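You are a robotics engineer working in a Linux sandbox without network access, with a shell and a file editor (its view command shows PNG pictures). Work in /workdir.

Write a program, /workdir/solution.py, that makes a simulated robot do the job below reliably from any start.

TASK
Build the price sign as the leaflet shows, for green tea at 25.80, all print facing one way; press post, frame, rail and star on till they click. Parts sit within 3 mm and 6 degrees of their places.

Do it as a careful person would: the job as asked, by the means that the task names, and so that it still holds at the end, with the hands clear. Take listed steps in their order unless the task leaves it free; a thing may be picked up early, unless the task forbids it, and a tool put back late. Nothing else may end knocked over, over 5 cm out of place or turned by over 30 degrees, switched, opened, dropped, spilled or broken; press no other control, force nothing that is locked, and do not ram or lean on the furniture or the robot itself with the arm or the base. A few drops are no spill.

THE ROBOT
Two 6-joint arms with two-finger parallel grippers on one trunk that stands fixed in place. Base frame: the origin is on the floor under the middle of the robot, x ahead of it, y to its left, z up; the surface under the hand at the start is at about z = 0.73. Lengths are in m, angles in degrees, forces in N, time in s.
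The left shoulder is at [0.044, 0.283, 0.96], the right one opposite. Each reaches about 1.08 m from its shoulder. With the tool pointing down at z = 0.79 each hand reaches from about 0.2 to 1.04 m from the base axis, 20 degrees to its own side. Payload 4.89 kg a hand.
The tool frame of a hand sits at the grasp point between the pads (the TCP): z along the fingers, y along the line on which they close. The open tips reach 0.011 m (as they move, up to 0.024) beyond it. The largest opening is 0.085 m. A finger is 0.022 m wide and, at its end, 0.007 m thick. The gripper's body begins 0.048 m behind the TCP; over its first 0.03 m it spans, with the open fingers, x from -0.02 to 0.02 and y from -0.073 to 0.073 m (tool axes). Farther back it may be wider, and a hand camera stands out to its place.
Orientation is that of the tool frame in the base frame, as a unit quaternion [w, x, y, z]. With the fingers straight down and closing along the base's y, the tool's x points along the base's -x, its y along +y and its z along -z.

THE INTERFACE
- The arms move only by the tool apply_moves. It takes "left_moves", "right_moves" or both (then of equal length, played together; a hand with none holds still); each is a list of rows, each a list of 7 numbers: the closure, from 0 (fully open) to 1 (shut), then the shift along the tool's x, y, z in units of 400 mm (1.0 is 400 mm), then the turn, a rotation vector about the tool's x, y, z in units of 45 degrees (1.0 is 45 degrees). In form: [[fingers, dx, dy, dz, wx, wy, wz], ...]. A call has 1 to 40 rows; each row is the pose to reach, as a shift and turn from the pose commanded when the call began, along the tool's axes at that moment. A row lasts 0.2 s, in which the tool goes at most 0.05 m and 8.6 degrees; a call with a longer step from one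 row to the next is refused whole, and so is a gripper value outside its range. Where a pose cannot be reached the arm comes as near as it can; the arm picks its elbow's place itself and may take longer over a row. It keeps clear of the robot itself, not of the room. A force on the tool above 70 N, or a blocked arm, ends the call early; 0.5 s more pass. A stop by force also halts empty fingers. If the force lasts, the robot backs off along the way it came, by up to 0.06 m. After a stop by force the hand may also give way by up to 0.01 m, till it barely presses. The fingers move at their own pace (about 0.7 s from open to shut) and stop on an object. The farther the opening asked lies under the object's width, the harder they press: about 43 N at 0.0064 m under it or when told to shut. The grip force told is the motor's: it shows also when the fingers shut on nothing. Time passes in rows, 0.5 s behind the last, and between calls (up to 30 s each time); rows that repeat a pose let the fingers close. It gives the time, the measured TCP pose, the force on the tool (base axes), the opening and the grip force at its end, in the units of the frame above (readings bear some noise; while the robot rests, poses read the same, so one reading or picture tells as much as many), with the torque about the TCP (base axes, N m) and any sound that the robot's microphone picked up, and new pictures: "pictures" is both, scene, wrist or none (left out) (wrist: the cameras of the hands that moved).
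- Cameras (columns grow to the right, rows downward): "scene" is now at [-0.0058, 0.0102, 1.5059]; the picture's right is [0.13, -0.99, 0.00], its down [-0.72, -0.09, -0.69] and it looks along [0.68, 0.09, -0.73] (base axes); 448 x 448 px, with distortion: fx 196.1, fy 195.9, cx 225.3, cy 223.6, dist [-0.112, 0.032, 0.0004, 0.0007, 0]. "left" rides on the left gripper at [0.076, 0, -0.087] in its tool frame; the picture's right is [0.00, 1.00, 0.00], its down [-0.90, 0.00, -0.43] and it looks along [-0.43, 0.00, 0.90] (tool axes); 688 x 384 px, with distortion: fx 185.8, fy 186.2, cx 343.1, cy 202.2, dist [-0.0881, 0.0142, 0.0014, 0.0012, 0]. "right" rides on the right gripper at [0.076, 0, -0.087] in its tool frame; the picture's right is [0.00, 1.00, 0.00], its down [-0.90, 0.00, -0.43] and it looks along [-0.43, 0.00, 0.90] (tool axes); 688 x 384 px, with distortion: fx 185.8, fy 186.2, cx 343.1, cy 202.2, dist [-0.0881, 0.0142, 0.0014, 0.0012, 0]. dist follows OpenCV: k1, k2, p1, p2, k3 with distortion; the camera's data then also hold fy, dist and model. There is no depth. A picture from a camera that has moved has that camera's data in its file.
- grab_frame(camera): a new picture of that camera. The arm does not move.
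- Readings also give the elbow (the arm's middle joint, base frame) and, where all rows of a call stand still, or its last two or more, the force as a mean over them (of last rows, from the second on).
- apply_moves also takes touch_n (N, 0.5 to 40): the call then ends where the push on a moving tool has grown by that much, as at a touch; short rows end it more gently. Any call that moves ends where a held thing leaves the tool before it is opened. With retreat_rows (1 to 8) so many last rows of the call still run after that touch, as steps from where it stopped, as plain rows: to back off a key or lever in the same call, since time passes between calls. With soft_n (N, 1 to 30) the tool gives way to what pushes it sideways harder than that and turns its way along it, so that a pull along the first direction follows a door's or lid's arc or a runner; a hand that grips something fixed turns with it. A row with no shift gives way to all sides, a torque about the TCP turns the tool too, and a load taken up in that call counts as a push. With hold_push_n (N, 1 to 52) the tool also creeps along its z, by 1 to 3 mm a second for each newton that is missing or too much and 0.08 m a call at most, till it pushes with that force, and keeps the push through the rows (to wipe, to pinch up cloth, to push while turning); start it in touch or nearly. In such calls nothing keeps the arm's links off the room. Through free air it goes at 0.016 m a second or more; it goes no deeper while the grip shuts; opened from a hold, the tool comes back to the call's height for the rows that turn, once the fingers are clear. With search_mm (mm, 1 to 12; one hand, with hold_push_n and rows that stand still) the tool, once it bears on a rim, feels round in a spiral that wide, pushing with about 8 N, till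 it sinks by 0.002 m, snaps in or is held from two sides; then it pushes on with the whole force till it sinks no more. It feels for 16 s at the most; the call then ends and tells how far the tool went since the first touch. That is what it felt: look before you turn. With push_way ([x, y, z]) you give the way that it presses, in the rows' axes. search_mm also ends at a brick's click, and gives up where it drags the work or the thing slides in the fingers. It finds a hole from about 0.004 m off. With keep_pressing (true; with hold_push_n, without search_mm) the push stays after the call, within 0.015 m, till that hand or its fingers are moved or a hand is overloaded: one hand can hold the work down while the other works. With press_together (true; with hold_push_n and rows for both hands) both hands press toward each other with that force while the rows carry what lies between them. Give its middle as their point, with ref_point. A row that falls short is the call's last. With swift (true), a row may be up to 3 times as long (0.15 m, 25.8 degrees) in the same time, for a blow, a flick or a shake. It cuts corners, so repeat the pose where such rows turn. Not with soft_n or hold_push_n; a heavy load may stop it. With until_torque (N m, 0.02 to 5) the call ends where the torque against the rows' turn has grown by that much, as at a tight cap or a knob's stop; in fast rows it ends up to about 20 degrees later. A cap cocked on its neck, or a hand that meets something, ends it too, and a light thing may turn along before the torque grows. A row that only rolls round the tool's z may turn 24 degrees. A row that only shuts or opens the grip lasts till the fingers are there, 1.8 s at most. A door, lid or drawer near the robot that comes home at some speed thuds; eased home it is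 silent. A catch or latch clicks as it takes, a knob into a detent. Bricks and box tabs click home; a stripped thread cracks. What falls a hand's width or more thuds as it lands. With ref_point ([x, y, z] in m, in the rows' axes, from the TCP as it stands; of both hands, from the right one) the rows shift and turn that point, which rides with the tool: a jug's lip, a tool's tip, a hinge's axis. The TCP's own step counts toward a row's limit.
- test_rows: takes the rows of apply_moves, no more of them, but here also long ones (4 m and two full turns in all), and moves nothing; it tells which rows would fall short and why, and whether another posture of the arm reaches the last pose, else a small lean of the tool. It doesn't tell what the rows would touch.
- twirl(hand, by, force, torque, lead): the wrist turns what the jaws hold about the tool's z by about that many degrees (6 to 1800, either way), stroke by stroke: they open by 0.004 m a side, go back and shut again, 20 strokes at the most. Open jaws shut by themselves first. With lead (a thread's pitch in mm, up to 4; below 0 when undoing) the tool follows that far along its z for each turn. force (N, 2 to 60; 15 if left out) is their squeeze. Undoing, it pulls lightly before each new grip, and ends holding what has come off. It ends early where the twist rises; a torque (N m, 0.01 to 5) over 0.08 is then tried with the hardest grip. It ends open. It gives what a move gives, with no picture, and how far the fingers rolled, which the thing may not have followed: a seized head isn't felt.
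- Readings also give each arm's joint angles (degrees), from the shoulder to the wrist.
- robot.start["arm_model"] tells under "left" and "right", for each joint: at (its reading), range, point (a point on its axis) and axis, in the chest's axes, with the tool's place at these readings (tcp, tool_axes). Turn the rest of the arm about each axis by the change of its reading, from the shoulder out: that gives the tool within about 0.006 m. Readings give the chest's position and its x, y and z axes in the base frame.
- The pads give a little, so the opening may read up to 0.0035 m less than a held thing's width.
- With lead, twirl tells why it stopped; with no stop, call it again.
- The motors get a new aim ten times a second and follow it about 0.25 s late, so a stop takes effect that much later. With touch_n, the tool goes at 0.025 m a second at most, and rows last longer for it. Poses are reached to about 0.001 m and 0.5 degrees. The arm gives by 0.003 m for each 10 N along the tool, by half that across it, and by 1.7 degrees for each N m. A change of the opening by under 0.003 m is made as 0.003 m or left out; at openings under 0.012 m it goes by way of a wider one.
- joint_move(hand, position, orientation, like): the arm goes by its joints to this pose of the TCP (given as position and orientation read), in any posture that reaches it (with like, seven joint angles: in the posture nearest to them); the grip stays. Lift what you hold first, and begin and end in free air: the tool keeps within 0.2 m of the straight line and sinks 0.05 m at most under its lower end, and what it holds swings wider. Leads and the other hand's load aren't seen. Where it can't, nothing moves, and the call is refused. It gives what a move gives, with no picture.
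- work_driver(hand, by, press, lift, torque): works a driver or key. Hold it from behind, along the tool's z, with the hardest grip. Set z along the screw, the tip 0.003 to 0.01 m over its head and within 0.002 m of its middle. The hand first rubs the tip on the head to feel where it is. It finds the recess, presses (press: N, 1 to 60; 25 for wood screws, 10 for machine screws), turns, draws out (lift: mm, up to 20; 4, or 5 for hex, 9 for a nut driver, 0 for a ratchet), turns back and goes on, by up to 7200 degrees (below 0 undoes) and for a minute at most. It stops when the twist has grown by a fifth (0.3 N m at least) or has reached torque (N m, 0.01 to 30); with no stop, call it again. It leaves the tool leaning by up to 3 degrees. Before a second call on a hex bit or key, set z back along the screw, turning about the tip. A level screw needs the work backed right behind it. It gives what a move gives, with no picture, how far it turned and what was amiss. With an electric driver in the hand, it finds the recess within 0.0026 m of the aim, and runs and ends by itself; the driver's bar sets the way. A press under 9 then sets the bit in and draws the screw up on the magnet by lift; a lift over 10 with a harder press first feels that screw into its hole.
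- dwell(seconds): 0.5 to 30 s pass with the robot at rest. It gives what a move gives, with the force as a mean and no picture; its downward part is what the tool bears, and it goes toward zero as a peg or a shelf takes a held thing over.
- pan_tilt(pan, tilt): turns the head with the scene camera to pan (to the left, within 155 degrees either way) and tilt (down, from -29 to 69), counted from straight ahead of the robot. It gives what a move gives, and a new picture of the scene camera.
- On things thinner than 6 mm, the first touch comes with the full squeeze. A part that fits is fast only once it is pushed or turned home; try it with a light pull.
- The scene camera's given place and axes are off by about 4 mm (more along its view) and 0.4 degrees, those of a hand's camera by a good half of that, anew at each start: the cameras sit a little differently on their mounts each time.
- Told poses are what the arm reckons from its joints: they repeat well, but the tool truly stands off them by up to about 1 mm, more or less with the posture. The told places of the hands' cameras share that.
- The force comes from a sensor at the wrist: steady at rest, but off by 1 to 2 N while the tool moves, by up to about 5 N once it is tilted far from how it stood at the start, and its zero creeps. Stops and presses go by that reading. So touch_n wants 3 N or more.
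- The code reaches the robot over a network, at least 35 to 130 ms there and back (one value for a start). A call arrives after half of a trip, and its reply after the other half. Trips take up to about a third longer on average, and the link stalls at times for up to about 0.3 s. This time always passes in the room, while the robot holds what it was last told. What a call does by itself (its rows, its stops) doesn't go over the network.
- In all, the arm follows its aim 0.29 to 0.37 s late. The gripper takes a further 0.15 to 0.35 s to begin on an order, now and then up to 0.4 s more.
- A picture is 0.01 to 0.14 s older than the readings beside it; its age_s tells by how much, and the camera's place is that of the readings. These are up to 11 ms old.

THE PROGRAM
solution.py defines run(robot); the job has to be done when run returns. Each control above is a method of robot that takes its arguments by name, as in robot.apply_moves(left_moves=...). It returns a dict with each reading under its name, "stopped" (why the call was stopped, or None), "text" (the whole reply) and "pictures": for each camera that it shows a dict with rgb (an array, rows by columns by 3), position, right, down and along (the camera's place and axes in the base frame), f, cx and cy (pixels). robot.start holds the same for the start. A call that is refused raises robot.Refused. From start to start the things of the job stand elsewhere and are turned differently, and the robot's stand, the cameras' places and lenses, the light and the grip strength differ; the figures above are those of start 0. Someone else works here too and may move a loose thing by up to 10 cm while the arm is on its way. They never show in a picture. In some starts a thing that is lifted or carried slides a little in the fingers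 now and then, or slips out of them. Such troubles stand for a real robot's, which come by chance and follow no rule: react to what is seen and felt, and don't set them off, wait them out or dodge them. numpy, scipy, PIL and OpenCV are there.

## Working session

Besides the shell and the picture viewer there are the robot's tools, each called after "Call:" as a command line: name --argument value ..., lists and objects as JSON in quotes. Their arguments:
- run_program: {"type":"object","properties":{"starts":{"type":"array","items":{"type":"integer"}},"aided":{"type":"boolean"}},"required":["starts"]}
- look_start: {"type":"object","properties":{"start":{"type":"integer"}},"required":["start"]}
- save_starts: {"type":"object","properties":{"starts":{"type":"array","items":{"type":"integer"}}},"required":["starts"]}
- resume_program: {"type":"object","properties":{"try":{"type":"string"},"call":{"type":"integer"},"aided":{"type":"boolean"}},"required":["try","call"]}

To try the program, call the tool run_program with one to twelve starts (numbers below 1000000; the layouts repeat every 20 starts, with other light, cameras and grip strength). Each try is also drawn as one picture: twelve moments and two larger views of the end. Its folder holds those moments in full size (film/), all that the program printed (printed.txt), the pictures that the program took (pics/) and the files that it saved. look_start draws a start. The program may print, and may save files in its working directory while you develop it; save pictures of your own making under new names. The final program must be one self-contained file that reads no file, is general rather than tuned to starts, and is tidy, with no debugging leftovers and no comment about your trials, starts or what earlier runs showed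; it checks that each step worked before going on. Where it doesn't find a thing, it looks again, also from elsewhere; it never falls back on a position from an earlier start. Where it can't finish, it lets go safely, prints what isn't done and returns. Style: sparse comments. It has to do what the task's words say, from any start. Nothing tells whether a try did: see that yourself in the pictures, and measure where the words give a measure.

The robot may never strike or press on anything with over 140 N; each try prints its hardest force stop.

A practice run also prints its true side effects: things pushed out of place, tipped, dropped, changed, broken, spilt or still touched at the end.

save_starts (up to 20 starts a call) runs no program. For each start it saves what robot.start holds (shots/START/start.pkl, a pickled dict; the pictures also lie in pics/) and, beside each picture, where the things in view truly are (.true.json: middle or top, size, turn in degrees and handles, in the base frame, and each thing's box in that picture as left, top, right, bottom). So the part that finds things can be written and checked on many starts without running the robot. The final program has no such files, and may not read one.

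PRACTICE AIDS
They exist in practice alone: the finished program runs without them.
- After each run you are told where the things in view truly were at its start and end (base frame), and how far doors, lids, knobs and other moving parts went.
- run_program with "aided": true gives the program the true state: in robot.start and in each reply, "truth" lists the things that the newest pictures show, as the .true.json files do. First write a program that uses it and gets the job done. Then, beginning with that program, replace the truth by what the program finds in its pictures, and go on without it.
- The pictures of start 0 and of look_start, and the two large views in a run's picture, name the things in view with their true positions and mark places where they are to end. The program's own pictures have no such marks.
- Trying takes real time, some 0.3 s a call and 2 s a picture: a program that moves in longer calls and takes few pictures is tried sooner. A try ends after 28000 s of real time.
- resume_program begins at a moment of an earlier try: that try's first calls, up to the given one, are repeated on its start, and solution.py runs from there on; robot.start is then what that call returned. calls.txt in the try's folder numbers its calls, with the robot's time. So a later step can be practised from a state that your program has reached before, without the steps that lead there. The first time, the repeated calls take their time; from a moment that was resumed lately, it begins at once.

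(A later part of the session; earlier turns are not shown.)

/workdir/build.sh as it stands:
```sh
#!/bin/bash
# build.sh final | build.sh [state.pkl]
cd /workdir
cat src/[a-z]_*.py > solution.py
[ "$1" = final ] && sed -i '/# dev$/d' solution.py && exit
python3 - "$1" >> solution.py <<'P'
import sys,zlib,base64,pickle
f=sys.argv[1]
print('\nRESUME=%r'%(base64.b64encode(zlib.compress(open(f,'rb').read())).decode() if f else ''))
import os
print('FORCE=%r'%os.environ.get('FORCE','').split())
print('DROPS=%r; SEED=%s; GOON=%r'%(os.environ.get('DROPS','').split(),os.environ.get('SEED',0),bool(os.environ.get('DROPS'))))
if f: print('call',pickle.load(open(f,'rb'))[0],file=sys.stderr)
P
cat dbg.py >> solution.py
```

```bash
cd /workdir && grep -v "  fit " runs/033_start76/log.txt | cut -c1-260 | tail -40; awk -F'[][]' '$2>=318 && $2<=367' runs/033_start76/log.txt | cut -c1-250 | tail -50
```

```text
[289] refit card 0.73 [591.4 319.8 766.2] yaw -89.7 lean 0.1 truth [0.591, 0.32, 0.766] -89.0
[292] took card left cost 0.00 open 24 width 4.0 [ 0.1 -0.5  0.8]
[307] touch card off goal [-0.29 -0.13 -0.14] force [ 0.5 -0.7  1.4] width 4.0 True
[310] shows card True [450.5   4.6 919.5] yaw 179.5 lean 0.2 truth [0.451, 0.005, 0.918] -180.0
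[310] ===== rail robot t 514.1 real 556
[313] refit rail 0.95 [475.8 330.9 743.5] yaw -94.4 lean 0.0 truth [0.476, 0.33, 0.743] -94.0
[316] refit rail 0.87 [476.  330.7 743.4] yaw -94.3 lean 0.1 truth [0.476, 0.33, 0.743] -94.0
[319] took rail left cost 0.67 open 43 width 24.0 [-0.1 -1.1  1.9]
[336] touch rail off goal [ 0.41 -0.72  4.48] force [ 0.1 -1.4  0.3] width 23.2 True
[345] touch rail off goal [-0.05  0.02  6.11] force [ 0.1 -0.8  2. ] width 23.2 True
[346] TRUTH moved sign foot [0.451, 0.018, 0.746] 180.0 -> [0.45, 0.023, 0.746] 176.0 0
[346] TRUTH moved figure eight tile [0.439, 0.035, 0.856] 180.0 -> [0.44, 0.04, 0.856] 176.0 0
[346] TRUTH moved figure zero tile [0.397, 0.035, 0.856] 180.0 -> [0.398, 0.043, 0.856] 176.0 0
[346] TRUTH moved white currency tile [0.355, 0.035, 0.856] 180.0 -> [0.356, 0.046, 0.856] 176.0 0
[346] TRUTH moved green tea card [0.451, 0.005, 0.918] -180.0 -> [0.45, 0.01, 0.918] 176.0 0
[346] TRUTH moved sign post [0.451, 0.018, 0.779] 0.0 -> [0.45, 0.023, 0.779] -4.0 0
[346] TRUTH moved sign frame [0.45, 0.018, 0.874] 180.0 -> [0.45, 0.023, 0.874] 176.0 0
[346]    reply {'hold_push_n': 10, 'push_way': [-0.0059998920019439655, 1.7999676005831897e-05, 0.9999820003239942], 'search_mm': 4} None [] {}
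[346] search rail off goal [-0.95  5.62  5.61] force [-1.9 -3.4  7.3] width 23.2 False
[363] touch rail off goal [0.18 0.27 2.08] force [-0.2 -0.3  1.1] width 23.2 True
[365]    reply {'hold_push_n': 22, 'push_way': [-0.006236376059278585, -0.0057561931095747474, 0.999963986278772]} None [] {'heard': 'snap'}
[365] pushed rail off goal [ 0.38 -0.13  0.58] force [-2.4  1.9 20.4] width 23.2 False
[368] shows rail True [448.1   8.7 951.9] yaw 175.4 lean 0.4 truth [0.449, 0.009, 0.953] 176.0
[368] ===== star robot t 600.5 real 673
[370] refit star 0.54 [ 695.7 -250.5  772.5] yaw -90.1 lean 0.0 truth [0.695, -0.25, 0.772] -90.0
[373] refit star 0.63 [ 695.1 -250.4  772.8] yaw -90.2 lean 0.0 truth [0.695, -0.25, 0.772] -90.0
[376] took star right cost 0.00 open 26 width 6.0 [-0.5 -0.1 -0.1]
[391]    reply {'touch_n': 6} stopped in row 8 (right hand): the force on the tool changed by as much as was asked; the commanded pose now lies on the row's line, as far along as the tool got [] {'heard': 'snap'}
[391] touch star off goal [0.4  0.02 0.52] force [-1.1  1.2 -2.2] width 6.0 True
[391] pushed star off goal [0.4  0.02 0.52] force [-1.1  1.2 -2.2] width 6.0 True
[394] shows star True [448.2   8.5 987.3] yaw 175.8 lean 0.2 truth [0.449, 0.009, 0.987] 176.0
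[399] final 2 [array([0.57, 0.95], dtype=float32), array([0.59, 0.94], dtype=float32)]
[399] final 5 [array([0.79, 0.95], dtype=float32), array([0.79, 0.93], dtype=float32)]
[399] final . [0.25, 0.48]
[399] final 8 [array([0.89, 0.95], dtype=float32), array([0.88, 0.96], dtype=float32)]
[399] final 0 [array([0.86, 0.95], dtype=float32), array([0.86, 0.96], dtype=float32)]
[399] final yuan [0.31, 0.32]
[399] final card [0.31, 0.32]
[399] final star [0.68, 0.63]
[400] ===== end robot t 655.2 real 727
[341]   fit rail@97:0.71 frame@97:0.41 rail@98:0.94 frame@98:0.81 [-0.4 -0.2 -1.2  0.1 -0.1 -0.3] [ 1.4 -0.1 -0.2 -0.1 -0.9  0.3] [-0.  -0.   1.1  0.  -0.   0. ]
[341]   fit rail@97:0.71 frame@97:0.40 rail@98:0.93 frame@98:0.81 [-0.5 -0.2 -1.2  0.1 -0.1 -0.3] [ 1.4 -0.1 -0.3 -0.  -0.9  0.3] [ 0.  0.  1.  0. -0.  0.]
[341]   fit rail@97:0.70 frame@97:0.42 rail@98:0.91 frame@98:0.81 [-0.4 -0.2 -1.3  0.1 -0.1 -0.3] [ 1.3 -0.1 -0.1 -0.1 -0.9  0.2] [-0.  -0.1  1.1  0.  -0.   0. ]
[341]   fit rail@97:0.70 frame@97:0.39 rail@98:0.93 frame@98:0.81 [-0.5 -0.2 -1.2  0.1 -0.1 -0.3] [ 1.4 -0.1 -0.2 -0.  -0.9  0.2] [ 0.  -0.   1.1  0.  -0.   0. ]
[341]   fit rail@97:0.54 frame@97:0.45 rail@98:0.01 frame@98:0.81 [-0.2 -0.1 -0.8  0.1 -0.2 -0.4] [ 0.5 -0.2  1.5 -0.   5.1 -0.1] [-0.1  0.5  0.5 -0.  -0.  -0. ]
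[341]   fit rail@97:0.67 frame@97:0.39 rail@98:0.92 frame@98:0.81 [-0.4 -0.2 -1.2  0.1 -0.1 -0.3] [ 1.4 -0.1 -0.2 -0.  -0.9  0.2] [ 0.   0.   1.1  0.  -0.  -0. ]
[341]   fit rail@97:0.10 frame@97:0.49 rail@98:0.00 frame@98:0.82 [ 0.  -0.1 -1.1  0.1 -0.2 -0.4] [-0.5 -0.1 -4.   0.  13.1  0.1] [-0.2  0.3  0.7 -0.  -0.   0. ]
[341]   fit rail@97:0.71 frame@97:0.39 rail@98:0.21 frame@98:0.81 [-0.4 -0.2 -1.1  0.1 -0.2 -0.3] [ 1.4 -0.1 -0.  -0.  -1.3  0.2] [-0.1  0.1  0.9 -0.  -0.   0. ]
[345] touch rail off goal [-0.05  0.02  6.11] force [ 0.1 -0.8  2. ] width 23.2 True
[346] TRUTH moved sign foot [0.451, 0.018, 0.746] 180.0 -> [0.45, 0.023, 0.746] 176.0 0
[346] TRUTH moved figure eight tile [0.439, 0.035, 0.856] 180.0 -> [0.44, 0.04, 0.856] 176.0 0
[346] TRUTH moved figure zero tile [0.397, 0.035, 0.856] 180.0 -> [0.398, 0.043, 0.856] 176.0 0
[346] TRUTH moved white currency tile [0.355, 0.035, 0.856] 180.0 -> [0.356, 0.046, 0.856] 176.0 0
[346] TRUTH moved green tea card [0.451, 0.005, 0.918] -180.0 -> [0.45, 0.01, 0.918] 176.0 0
[346] TRUTH moved sign post [0.451, 0.018, 0.779] 0.0 -> [0.45, 0.023, 0.779] -4.0 0
[346] TRUTH moved sign frame [0.45, 0.018, 0.874] 180.0 -> [0.45, 0.023, 0.874] 176.0 0
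[346]    reply {'hold_push_n': 10, 'push_way': [-0.0059998920019439655, 1.7999676005831897e-05, 0.9999820003239942], 'search_mm': 4} None [] {}
[346] search rail off goal [-0.95  5.62  5.61] force [-1.9 -3.4  7.3] width 23.2 False
[351]   fit rail@99:0.81 frame@99:0.19 rail@100:0.89 frame@100:0.76 [ 0.1  3.2 -0.5  0.1  0.3 -2.4] [ 1.5 -0.   3.2  0.  -0.8 -0.1] [ 0.1  0.1  0.2  0.   0.  -0. ]
[355]   fit rail@101:0.71 frame@101:0.45 rail@102:0.92 frame@102:0.82 [-0.7  4.3 -1.1  0.1 -0.2 -4.1] [ 1.1 -0.2  3.2  0.  -0.8 -0.1] [-0.   0.1  1.  -0.  -0.   0. ]
[355]   fit rail@101:0.71 frame@101:0.48 rail@102:0.92 frame@102:0.82 [-0.5  4.3 -1.1  0.2 -0.2 -4.2] [ 0.8 -0.2  3.1  0.  -0.8 -0.2] [-0.2  0.2  1.  -0.  -0.   0. ]
[355]   fit rail@101:0.71 frame@101:0.48 rail@102:0.92 frame@102:0.82 [-0.5  4.3 -1.2  0.2 -0.2 -4.2] [ 0.9 -0.2  3.2  0.  -0.8 -0.1] [-0.2  0.1  1.  -0.  -0.   0. ]
[355]   fit rail@101:0.70 frame@101:0.47 rail@102:0.92 frame@102:0.81 [-0.7  4.3 -1.2  0.2 -0.2 -4.2] [ 1.2 -0.2  3.3  0.  -0.8 -0.1] [-0.   0.1  1.  -0.  -0.   0. ]
[355]   fit rail@101:0.69 frame@101:0.45 rail@102:0.41 frame@102:0.82 [-0.5  4.2 -1.1  0.1 -0.2 -4.2] [ 1.2 -0.2  3.7 -0.  -0.4 -0.1] [-0.1  0.2  0.7 -0.  -0.   0. ]
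[355]   fit rail@101:0.71 frame@101:0.47 rail@102:0.92 frame@102:0.82 [-0.5  4.3 -1.1  0.1 -0.2 -4.2] [ 0.8 -0.2  3.1  0.  -0.8 -0.2] [-0.1  0.2  1.  -0.  -0.   0. ]
[355]   fit rail@101:0.70 frame@101:0.47 rail@102:0.91 frame@102:0.82 [-0.6  4.3 -1.1  0.1 -0.2 -4.2] [ 1.  -0.2  3.2  0.  -0.8 -0.1] [-0.1  0.1  1.  -0.  -0.   0. ]
[355]   fit rail@101:0.71 frame@101:0.47 rail@102:0.91 frame@102:0.82 [-0.7  4.3 -1.1  0.2 -0.2 -4.2] [ 1.2 -0.2  3.2  0.  -0.8 -0.1] [-0.   0.1  1.  -0.  -0.   0. ]
[355]   fit rail@101:0.71 frame@101:0.45 rail@102:0.91 frame@102:0.82 [-0.7  4.2 -1.1  0.1 -0.2 -4.1] [ 1.2 -0.2  3.2  0.  -0.8 -0.1] [-0.   0.1  1.  -0.  -0.   0. ]
[355]   fit rail@101:0.72 frame@101:0.46 rail@102:0.92 frame@102:0.82 [-0.7  4.3 -1.1  0.1 -0.2 -4.1] [ 1.3 -0.2  3.2  0.  -0.8 -0.1] [ 0.   0.1  1.  -0.  -0.   0. ]
[355]   fit rail@101:0.41 frame@101:0.59 rail@102:0.02 frame@102:0.82 [-0.3  4.1 -0.9  0.1 -0.3 -4.2] [-0.  -0.  -0.5  0.   6.9  0.1] [-0.2  0.4  0.4 -0.  -0.   0. ]
[355]   fit rail@101:0.68 frame@101:0.47 rail@102:0.91 frame@102:0.82 [-0.7  4.3 -1.1  0.1 -0.2 -4.2] [ 1.3 -0.2  3.2  0.  -0.8 -0.1] [-0.   0.1  1.  -0.  -0.   0. ]
[355]   fit rail@101:0.11 frame@101:0.35 rail@102:0.01 frame@102:0.84 [-0.3  2.  -0.4  0.4  0.1 -3.2] [-0.2 -0.1 -0.9  0.  12.3  0. ] [-0.   0.  -1.3  0.  -0.  -0. ]
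[355]   fit rail@101:0.69 frame@101:0.45 rail@102:0.70 frame@102:0.82 [-0.7  4.2 -1.1  0.1 -0.2 -4.1] [ 1.1 -0.2  3.4  0.  -1.  -0.1] [-0.   0.2  0.9 -0.  -0.   0. ]
[359]   fit rail@103:0.69 frame@103:0.45 rail@104:0.94 frame@104:0.81 [-0.8  4.1 -1.1 -0.  -0.2 -4.2] [ 1.2  0.1  3.3  0.  -0.7 -0.1] [-0.   0.1  1.   0.  -0.   0. ]
[359]   fit rail@103:0.68 frame@103:0.45 rail@104:0.93 frame@104:0.81 [-0.8  4.1 -1.1 -0.  -0.2 -4.2] [ 1.2  0.1  3.3  0.  -0.7 -0.1] [-0.   0.1  1.  -0.  -0.   0. ]
[359]   fit rail@103:0.68 frame@103:0.45 rail@104:0.93 frame@104:0.81 [-0.8  4.1 -1.1 -0.  -0.2 -4.2] [ 1.2  0.1  3.3  0.  -0.7 -0.1] [-0.   0.1  1.  -0.  -0.   0. ]
[359]   fit rail@103:0.68 frame@103:0.45 rail@104:0.93 frame@104:0.81 [-0.8  4.  -1.1 -0.  -0.2 -4.2] [ 1.2  0.1  3.3  0.  -0.7 -0.1] [-0.   0.1  1.   0.  -0.   0. ]
[359]   fit rail@103:0.63 frame@103:0.45 rail@104:0.26 frame@104:0.81 [-0.6  3.9 -0.8 -0.1 -0.2 -4.2] [ 1.1  0.1  4.8 -0.   0.3 -0.1] [-0.2  0.3  0.4 -0.  -0.   0. ]
[359]   fit rail@103:0.68 frame@103:0.45 rail@104:0.93 frame@104:0.81 [-0.8  4.1 -1.1 -0.  -0.2 -4.2] [ 1.2  0.1  3.3  0.  -0.7 -0.1] [-0.   0.1  1.  -0.  -0.   0. ]
[359]   fit rail@103:0.68 frame@103:0.45 rail@104:0.93 frame@104:0.81 [-0.7  4.1 -1.1 -0.  -0.2 -4.2] [ 1.2  0.1  3.3  0.  -0.7 -0.1] [-0.   0.1  0.9 -0.  -0.   0. ]
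[359]   fit rail@103:0.68 frame@103:0.45 rail@104:0.93 frame@104:0.80 [-0.8  4.1 -1.1 -0.  -0.2 -4.2] [ 1.2  0.1  3.3  0.  -0.7 -0.1] [-0.  0.  1.  0. -0.  0.]
[359]   fit rail@103:0.67 frame@103:0.46 rail@104:0.92 frame@104:0.80 [-0.8  4.  -1.1 -0.  -0.2 -4.2] [ 1.2  0.1  3.3  0.  -0.7 -0.1] [-0.   0.   0.9  0.  -0.   0. ]
[359]   fit rail@103:0.69 frame@103:0.45 rail@104:0.93 frame@104:0.81 [-0.8  4.  -1.1 -0.  -0.2 -4.2] [ 1.3  0.1  3.3  0.  -0.7 -0.1] [-0.   0.1  1.   0.  -0.   0. ]
[359]   fit rail@103:0.55 frame@103:0.55 rail@104:0.02 frame@104:0.81 [-0.6  4.  -0.9  0.  -0.2 -4.2] [-0.1 -0.1  0.2 -0.   5.3 -0.3] [-0.1  0.2  0.5 -0.  -0.   0. ]
[359]   fit rail@103:0.67 frame@103:0.45 rail@104:0.92 frame@104:0.81 [-0.7  4.  -1.  -0.  -0.2 -4.2] [ 1.2  0.1  3.4  0.  -0.7 -0.1] [-0.  0.  1.  0. -0.  0.]
[359]   fit rail@103:0.11 frame@103:0.35 rail@104:0.01 frame@104:0.84 [-0.2  2.  -0.5  0.2  0.  -3.5] [ 0.  -0.   1.  -0.   9.2 -0.2] [-0.1 -0.2 -1.2  0.  -0.  -0. ]
[359]   fit rail@103:0.69 frame@103:0.44 rail@104:0.56 frame@104:0.81 [-0.7  4.  -1.  -0.1 -0.2 -4.2] [ 1.   0.1  3.6  0.  -0.9 -0.1] [-0.   0.1  0.7 -0.  -0.   0. ]
[363] touch rail off goal [0.18 0.27 2.08] force [-0.2 -0.3  1.1] width 23.2 True
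[365]    reply {'hold_push_n': 22, 'push_way': [-0.006236376059278585, -0.0057561931095747474, 0.999963986278772]} None [] {'heard': 'snap'}
[365] pushed rail off goal [ 0.38 -0.13  0.58] force [-2.4  1.9 20.4] width 23.2 False
```

```bash
cd /workdir && cat src/b_parts.py | head -120; cat t27.py
```

```text
# ---------------------------------------------------------------- the things (mm; x along, -y to the front, z up)

PRICE = ("2", "5", ".", "8", "0", "yuan")
TILE_WIDTH = {".": 14.0, "yuan": 35.0}
TILE_EDGES = np.cumsum([0] + [TILE_WIDTH.get(mark, 38.0) + 5.2 for mark in PRICE])
TILE_EDGES -= TILE_EDGES[-1] / 2
FACING = (-135, -45)
REDS, GREYS = {"red", "orange", "pink"}, {"black", "metal", "white", "paper"}
LOOKS = {"red": REDS, "orange": REDS, "pink": REDS, "yellow": {"yellow", "red"}, "black": GREYS, "metal": GREYS,
         "white": GREYS | {"bright", "ivory"}, "paper": REDS | GREYS | {"bright", "ivory", "yellow", "green", "wood"}}
RACKS = {"card": "card rack", "star": "star rack", "frame": "frame rest", **{mark: "tile rack" for mark in PRICE}}
RACK_SLOTS = [(-108, -28, 8, None), (-54, -28, 8, None), (0, -28, 8, "."), (54, -28, 8, None), (108, -28, 8, None),
              (-87, 28, 30, None), (-29, 28, 30, "yuan"), (29, 28, 30, None), (87, 28, 30, None)]


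def mm(x=0.0, y=0.0, z=0.0):
    return shift(x * MM, y * MM, z * MM)


def tile_row(mark, x=0.0, y=0.0, z=0.0):
    half = TILE_WIDTH.get(mark, 38.0) / 2
    return x - half, x + half, y - 3, y + 3, z, z + 60, "white" if mark == "yuan" else "yellow"


def pocket(x, y, z, half_x, half_y, height):
    a, b = half_x - 3, half_y - 3
    return [(x + x0, x + x1, y + y0, y + y1, z, z + height, "unseen") for x0, x1, y0, y1 in (
        (-half_x, half_x, -half_y, -b), (-half_x, half_x, b, half_y), (-half_x, -a, -b, b), (a, half_x, -b, b))]


def star_outline(y):
    angle = np.radians(np.arange(-60, 241, 15))
    size = np.where(np.arange(len(angle)) % 2, 0.8, 1.0)
    return np.c_[39.0 * size * np.cos(angle), np.full(len(angle), y), 40.5 + 25.3 * size * np.sin(angle)]


class Thing:
    """Something on the table: its shape, the colours to search it by, the heights it may stand at, the room it
    takes, and the boxes it can be held by, each with the axes along which it can be pinched."""

    def __init__(self, shape, colours, heights=(0,), headings=(-180, 180), solid=None, holds=None):
        self.shape, self.colours, self.headings = shape, colours, headings
        self.solid = Boxes.spans(solid) if solid else shape.boxes
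        self.holds = Boxes.spans(holds) if holds else self.solid
        self.jaws = [row[6] for row in holds] if holds else ["xyz"] * len(self.holds.c)
        self.stances = [mm(z=h) for h in heights]
        self.skin = self.solid.skin(0.008)
        self.looks = set().union(*(LOOKS.get(colour, {colour}) for colour in shape.colours))
        corners = self.solid.skin(1.0)
        self.facets = np.unique(ConvexHull(corners).equations.round(5), axis=0)
        middle = pose((corners.min(0) + corners.max(0)) / 2)
        flips = [np.eye(4)] + [middle @ turn(axis, 180) @ inv(middle) for axis in "yzx"]
        self.flips = [F for F in flips if self.solid.distance(apply(F, corners)).max() < 0.001]

    def at_rest(self, T):
        """The pose next to T in which the thing rests evenly on the table or in its rack, if there is one."""
        centre = self.skin.mean(0)
        planes = [(S[2, :3], S[2, 3]) for S in self.stances]
        planes += sorted(((-f[:3], -f[3]) for f in self.facets), key=lambda plane: -T[2, :3] @ plane[0])
        for normal, offset in planes:
            up = T[:3, :3] @ normal
            rise = TABLE + normal @ centre + offset - apply(T, centre)[2]
            if up[2] > np.cos(np.radians(5)) and abs(rise) < 0.0045:
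                pivot = pose(apply(T, centre))
                return shift(z=rise) @ pivot @ twist([0, 0, 0, *np.cross(up, (0, 0, 1))]) @ inv(pivot) @ T
        return None


def tile_rack(slots):
    """The rack with tiles in these slots."""
    rows = [(-140, 140, -45, 45, 0, 8, "wood"), (-140, 140, 10, 45, 8, 30, "wood")]
    for x, y, z, mark in RACK_SLOTS:
        rows += pocket(x, y, z, TILE_WIDTH.get(mark, 38.0) / 2 + 5, 8, 14)
    shape = Shape(rows + [tile_row(mark, x, y, z) for x, y, z, mark in slots])
    return Thing(shape, {"yellow": 0.6, "wood": 0.4} if slots else {"wood": 1.0}, headings=FACING)


def make_things():
    arrow = ([(-10, -36, 12.2), (10, -36, 12.2), (0, -53, 12.2)], (0, 0, 1), "white", True)
    frame = mirrored([(113.5, 127.8, 6.4, 21.6, 22, 87, "red"), (121.3, 127.8, 6.4, 21.6, 87, 146, "red"),
                      (113.5, 121.3, 6.4, 11.3, 87, 146, "red"), (113.5, 121.3, 16.7, 21.6, 87, 146, "red"),
                      (114.3, 117.3, -19.7, -12.3, 22, 42.3, "red")])
    frame += [(-127.8, 127.8, -22.7, 22.7, 14, 22, "red"), (-113.5, 113.5, 6.4, 21.6, 80.6, 87, "red"),
              (-117.3, 117.3, -22.7, -19.7, 22, 42.3, "red"), (-117.3, 117.3, -12.3, -9.3, 22, 42.3, "red"),
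              (-14.5, 14.5, -14.5, 14.5, -1, 14, "red")]
    frame += [(x - 1.5, x + 1.5, -19.7, -12.3, 22, 42.3, "red") for x in TILE_EDGES[1:-1]]
    star = [(-11.7, 11.7, -6.3, 6.3, 0, 15, "orange"), (-29, 29, -2.9, 2.9, 29, 52, "unseen"),
            (-17, 17, -2.9, 2.9, 15, 60, "unseen")]
    card = (-120, 120, -2, 2, 0, 56)
    sheet = [(-210, 210, 0, 1, 0, 297, "paper")]
    things = {
        "foot": Thing(Shape([(-89.8, 89.8, -59.8, 59.8, 2, 10.3, "black"), (-15.4, 15.4, -15.4, 15.4, 10.3, 33, "unseen")],
                            [arrow]), {"black": 1.0}, solid=[(-90, 90, -60, 60, 0, 12), (-15.4, 15.4, -15.4, 15.4, 12, 33)]),
        "post": Thing(Shape([(-10, 10, -10, 10, 0, 61, "metal"), (-10, 10, -10, 10, 61, 75, "red")], step=3),
                      {"red": 0.6, "metal": 0.4}, solid=[(-10, 10, -10, 10, 0, 75)]),
        "frame": Thing(Shape(frame), {"red": 1.0}, (0, 10), solid=frame + [(-117.3, 117.3, -22.7, -9.3, 42.3, 46)],
                       holds=mirrored([(113.5, 127.8, 6.4, 21.6, 50, 146, "xy")]) + [
                           (-113.5, 113.5, 6.4, 21.6, 80.6, 87, "yz"), (-14.5, 14.5, -14.5, 14.5, -1, 14, "xy"),
                           (-127.8, 127.8, -22.7, 22.7, 14, 22, "yz"), (-112, 112, -22.7, -9.3, 14, 46, "y")]),
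        "card": Thing(Shape([(*card, "green")]), {"green": 1.0}, (8,), FACING),
        "rail": Thing(Shape([(-131.4, 131.4, -11.5, 11.5, 0, 15.7, "red"), (-8, 8, -3, 3, 15.7, 27, "red")]),
                      {"red": 1.0}, headings=(-180, 0)),
        "star": Thing(Shape(star, [(star_outline(y), (0, np.sign(y), 0), "orange", False) for y in (-3, 3)]),
                      {"orange": 1.0}, (10,), FACING,
                      solid=star[:1] + [(-38, 38, -3, 3, 28, 53), (-20, 20, -3, 3, 18, 65)],
                      holds=[(*star[0][:6], "xy"), (-31, 31, -3, 3, 20, 62, "y"), (-4, 4, -3, 3, 0, 65.5, "z"),
                             (-38.5, 38.5, -3, 3, 36.5, 44.5, "x")]),
        "full rack": tile_rack(RACK_SLOTS),
        "tile rack": tile_rack([]),
        "card rack": Thing(Shape([(-100, 100, -40, 40, 0, 8, "wood"), (-120, 120, -27, -23, 8, 64, "pink")] + mirrored(
            [(58, 82, y, y + 7, 8, 24, "unseen") for y in (-35, -22, 15, 28)])),
            {"pink": 0.7, "wood": 0.3}, headings=FACING),
        "star rack": Thing(Shape([(-100, 100, -35, 35, 0, 10, "wood")] + pocket(-58, 0, 10, 15, 15, 14)
                                 + pocket(35, 0, 10, 16.5, 11, 12)), {"wood": 1.0}, headings=FACING),
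        "frame rest": Thing(Shape([(-110, 110, -45, 45, 0, 10, "wood")] + mirrored(
            [(70, 90, -24, 24, 10, 22, "unseen"), (70, 90, -32, -25, 10, 34, "unseen"),
             (70, 90, 25, 32, 10, 34, "unseen")])), {"wood": 1.0}, headings=FACING),
        "leaflet": Thing(Shape(sheet, step=8), {"paper": 1.0}, headings=FACING,
import glob,re,collections,numpy as np
np.set_printoptions(precision=1,suppress=True,linewidth=200)
import sys
E=collections.defaultdict(list); P=collections.defaultdict(list); N=collections.defaultdict(lambda:[0,0])
for f in sorted(sum((glob.glob('runs/%s/log.txt'%p) for p in sys.argv[1:]),[])):
    for l in open(f):
        m=re.search(r'shows (\S+) True \[(.*?)\] yaw (\S+) lean (\S+) truth (\[.*\]) (\S+)',l)
        if m:
            e=np.array(m[2].split(),float)-np.array(eval(m[5]))*1e3
            if abs(e).max()<8: E[m[1]].append([*e,(float(m[3])-float(m[6])+45)%90-45])
        m=re.search(r'(touch|pushed) (\S+) off goal \[(.*?)\] force \[(.*?)\]',l)
        if m:
            o=np.array(m[3].split(),float); F=np.array(m[4].split(),float)
            if m[1]=='touch': N[m[2]][int(o[2]>4)]+=1
            if o[2]<4: P[m[1],m[2]].append([*o,*F])
for k,v in E.items(): v=np.array(v); print('est-truth',k,len(v),'mean',v.mean(0),'sd',v.std(0),'max',abs(v).max(0),'touch ok/high',N[k])
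for k,v in P.items(): v=np.array(v); print(k,len(v),'mean',v.mean(0),'sd',v.std(0),'max z',v[:,2].max())
```

```bash
cd /workdir && rm -rf src_final2 && cp -r src src_final2 && ./build.sh final && python3 -m py_compile solution.py && wc solution.py && grep -n -E "# dev|dbg|pickle|open\(|truth|note\(|note2" solution.py; grep -n "#" solution.py | head -50; tail -30 solution.py; python3 -m pyflakes solution.py 2>&1 | head
```

```text
  2086  13488 107476 solution.py
18:# ---------------------------------------------------------------- poses
81:# ---------------------------------------------------------------- shapes
182:# ---------------------------------------------------------------- the things (mm; x along, -y to the front, z up)
326:# ---------------------------------------------------------------- pictures
722:# ---------------------------------------------------------------- arms and hands
844:# ---------------------------------------------------------------- moving and looking
904:    # ---- what is where
963:    # ---- moving
1090:    # ---- looking
1122:# ---------------------------------------------------------------- finding the things
1429:# ---------------------------------------------------------------- the job
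        for name in FRONTS:
            T = frame @ twist(x) @ inv(frame) @ self.poses[name]
            if name in GLYPHS:
                right = any(digit_scores(v, T).argmax() == list(GLYPHS).index(name) for v in views)
            else:
                right = any(print_match(name, T, v, self.standing([name], True)) > 0 for v in views)
            if not right:
                self.doubts.append(f"the print of the {name} was not seen on the sign's front")

    def clear_hands(self):
        for loaded, hand in itertools.product((True, False), HANDS):
            try:
                if loaded and self.held[hand]:
                    self.put_away(hand, [self.home[self.held[hand][0]]])
                elif not loaded:
                    self.park(hand)
            except (Trouble, self.robot.Refused) as trouble:
                self.doubts.append(str(trouble))


def run(robot):
    job = Job(robot)
    try:
        job.build()
    except (Trouble, robot.Refused) as trouble:
        missing = [step.name for step in STEPS if step.name not in job.built]
        print(f"Stopped: {trouble}. Not fitted: {', '.join(missing)}.")
    job.clear_hands()
    for doubt in job.doubts:
        print(f"In doubt: {doubt}.")
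python3.13: No module named pyflakes
```

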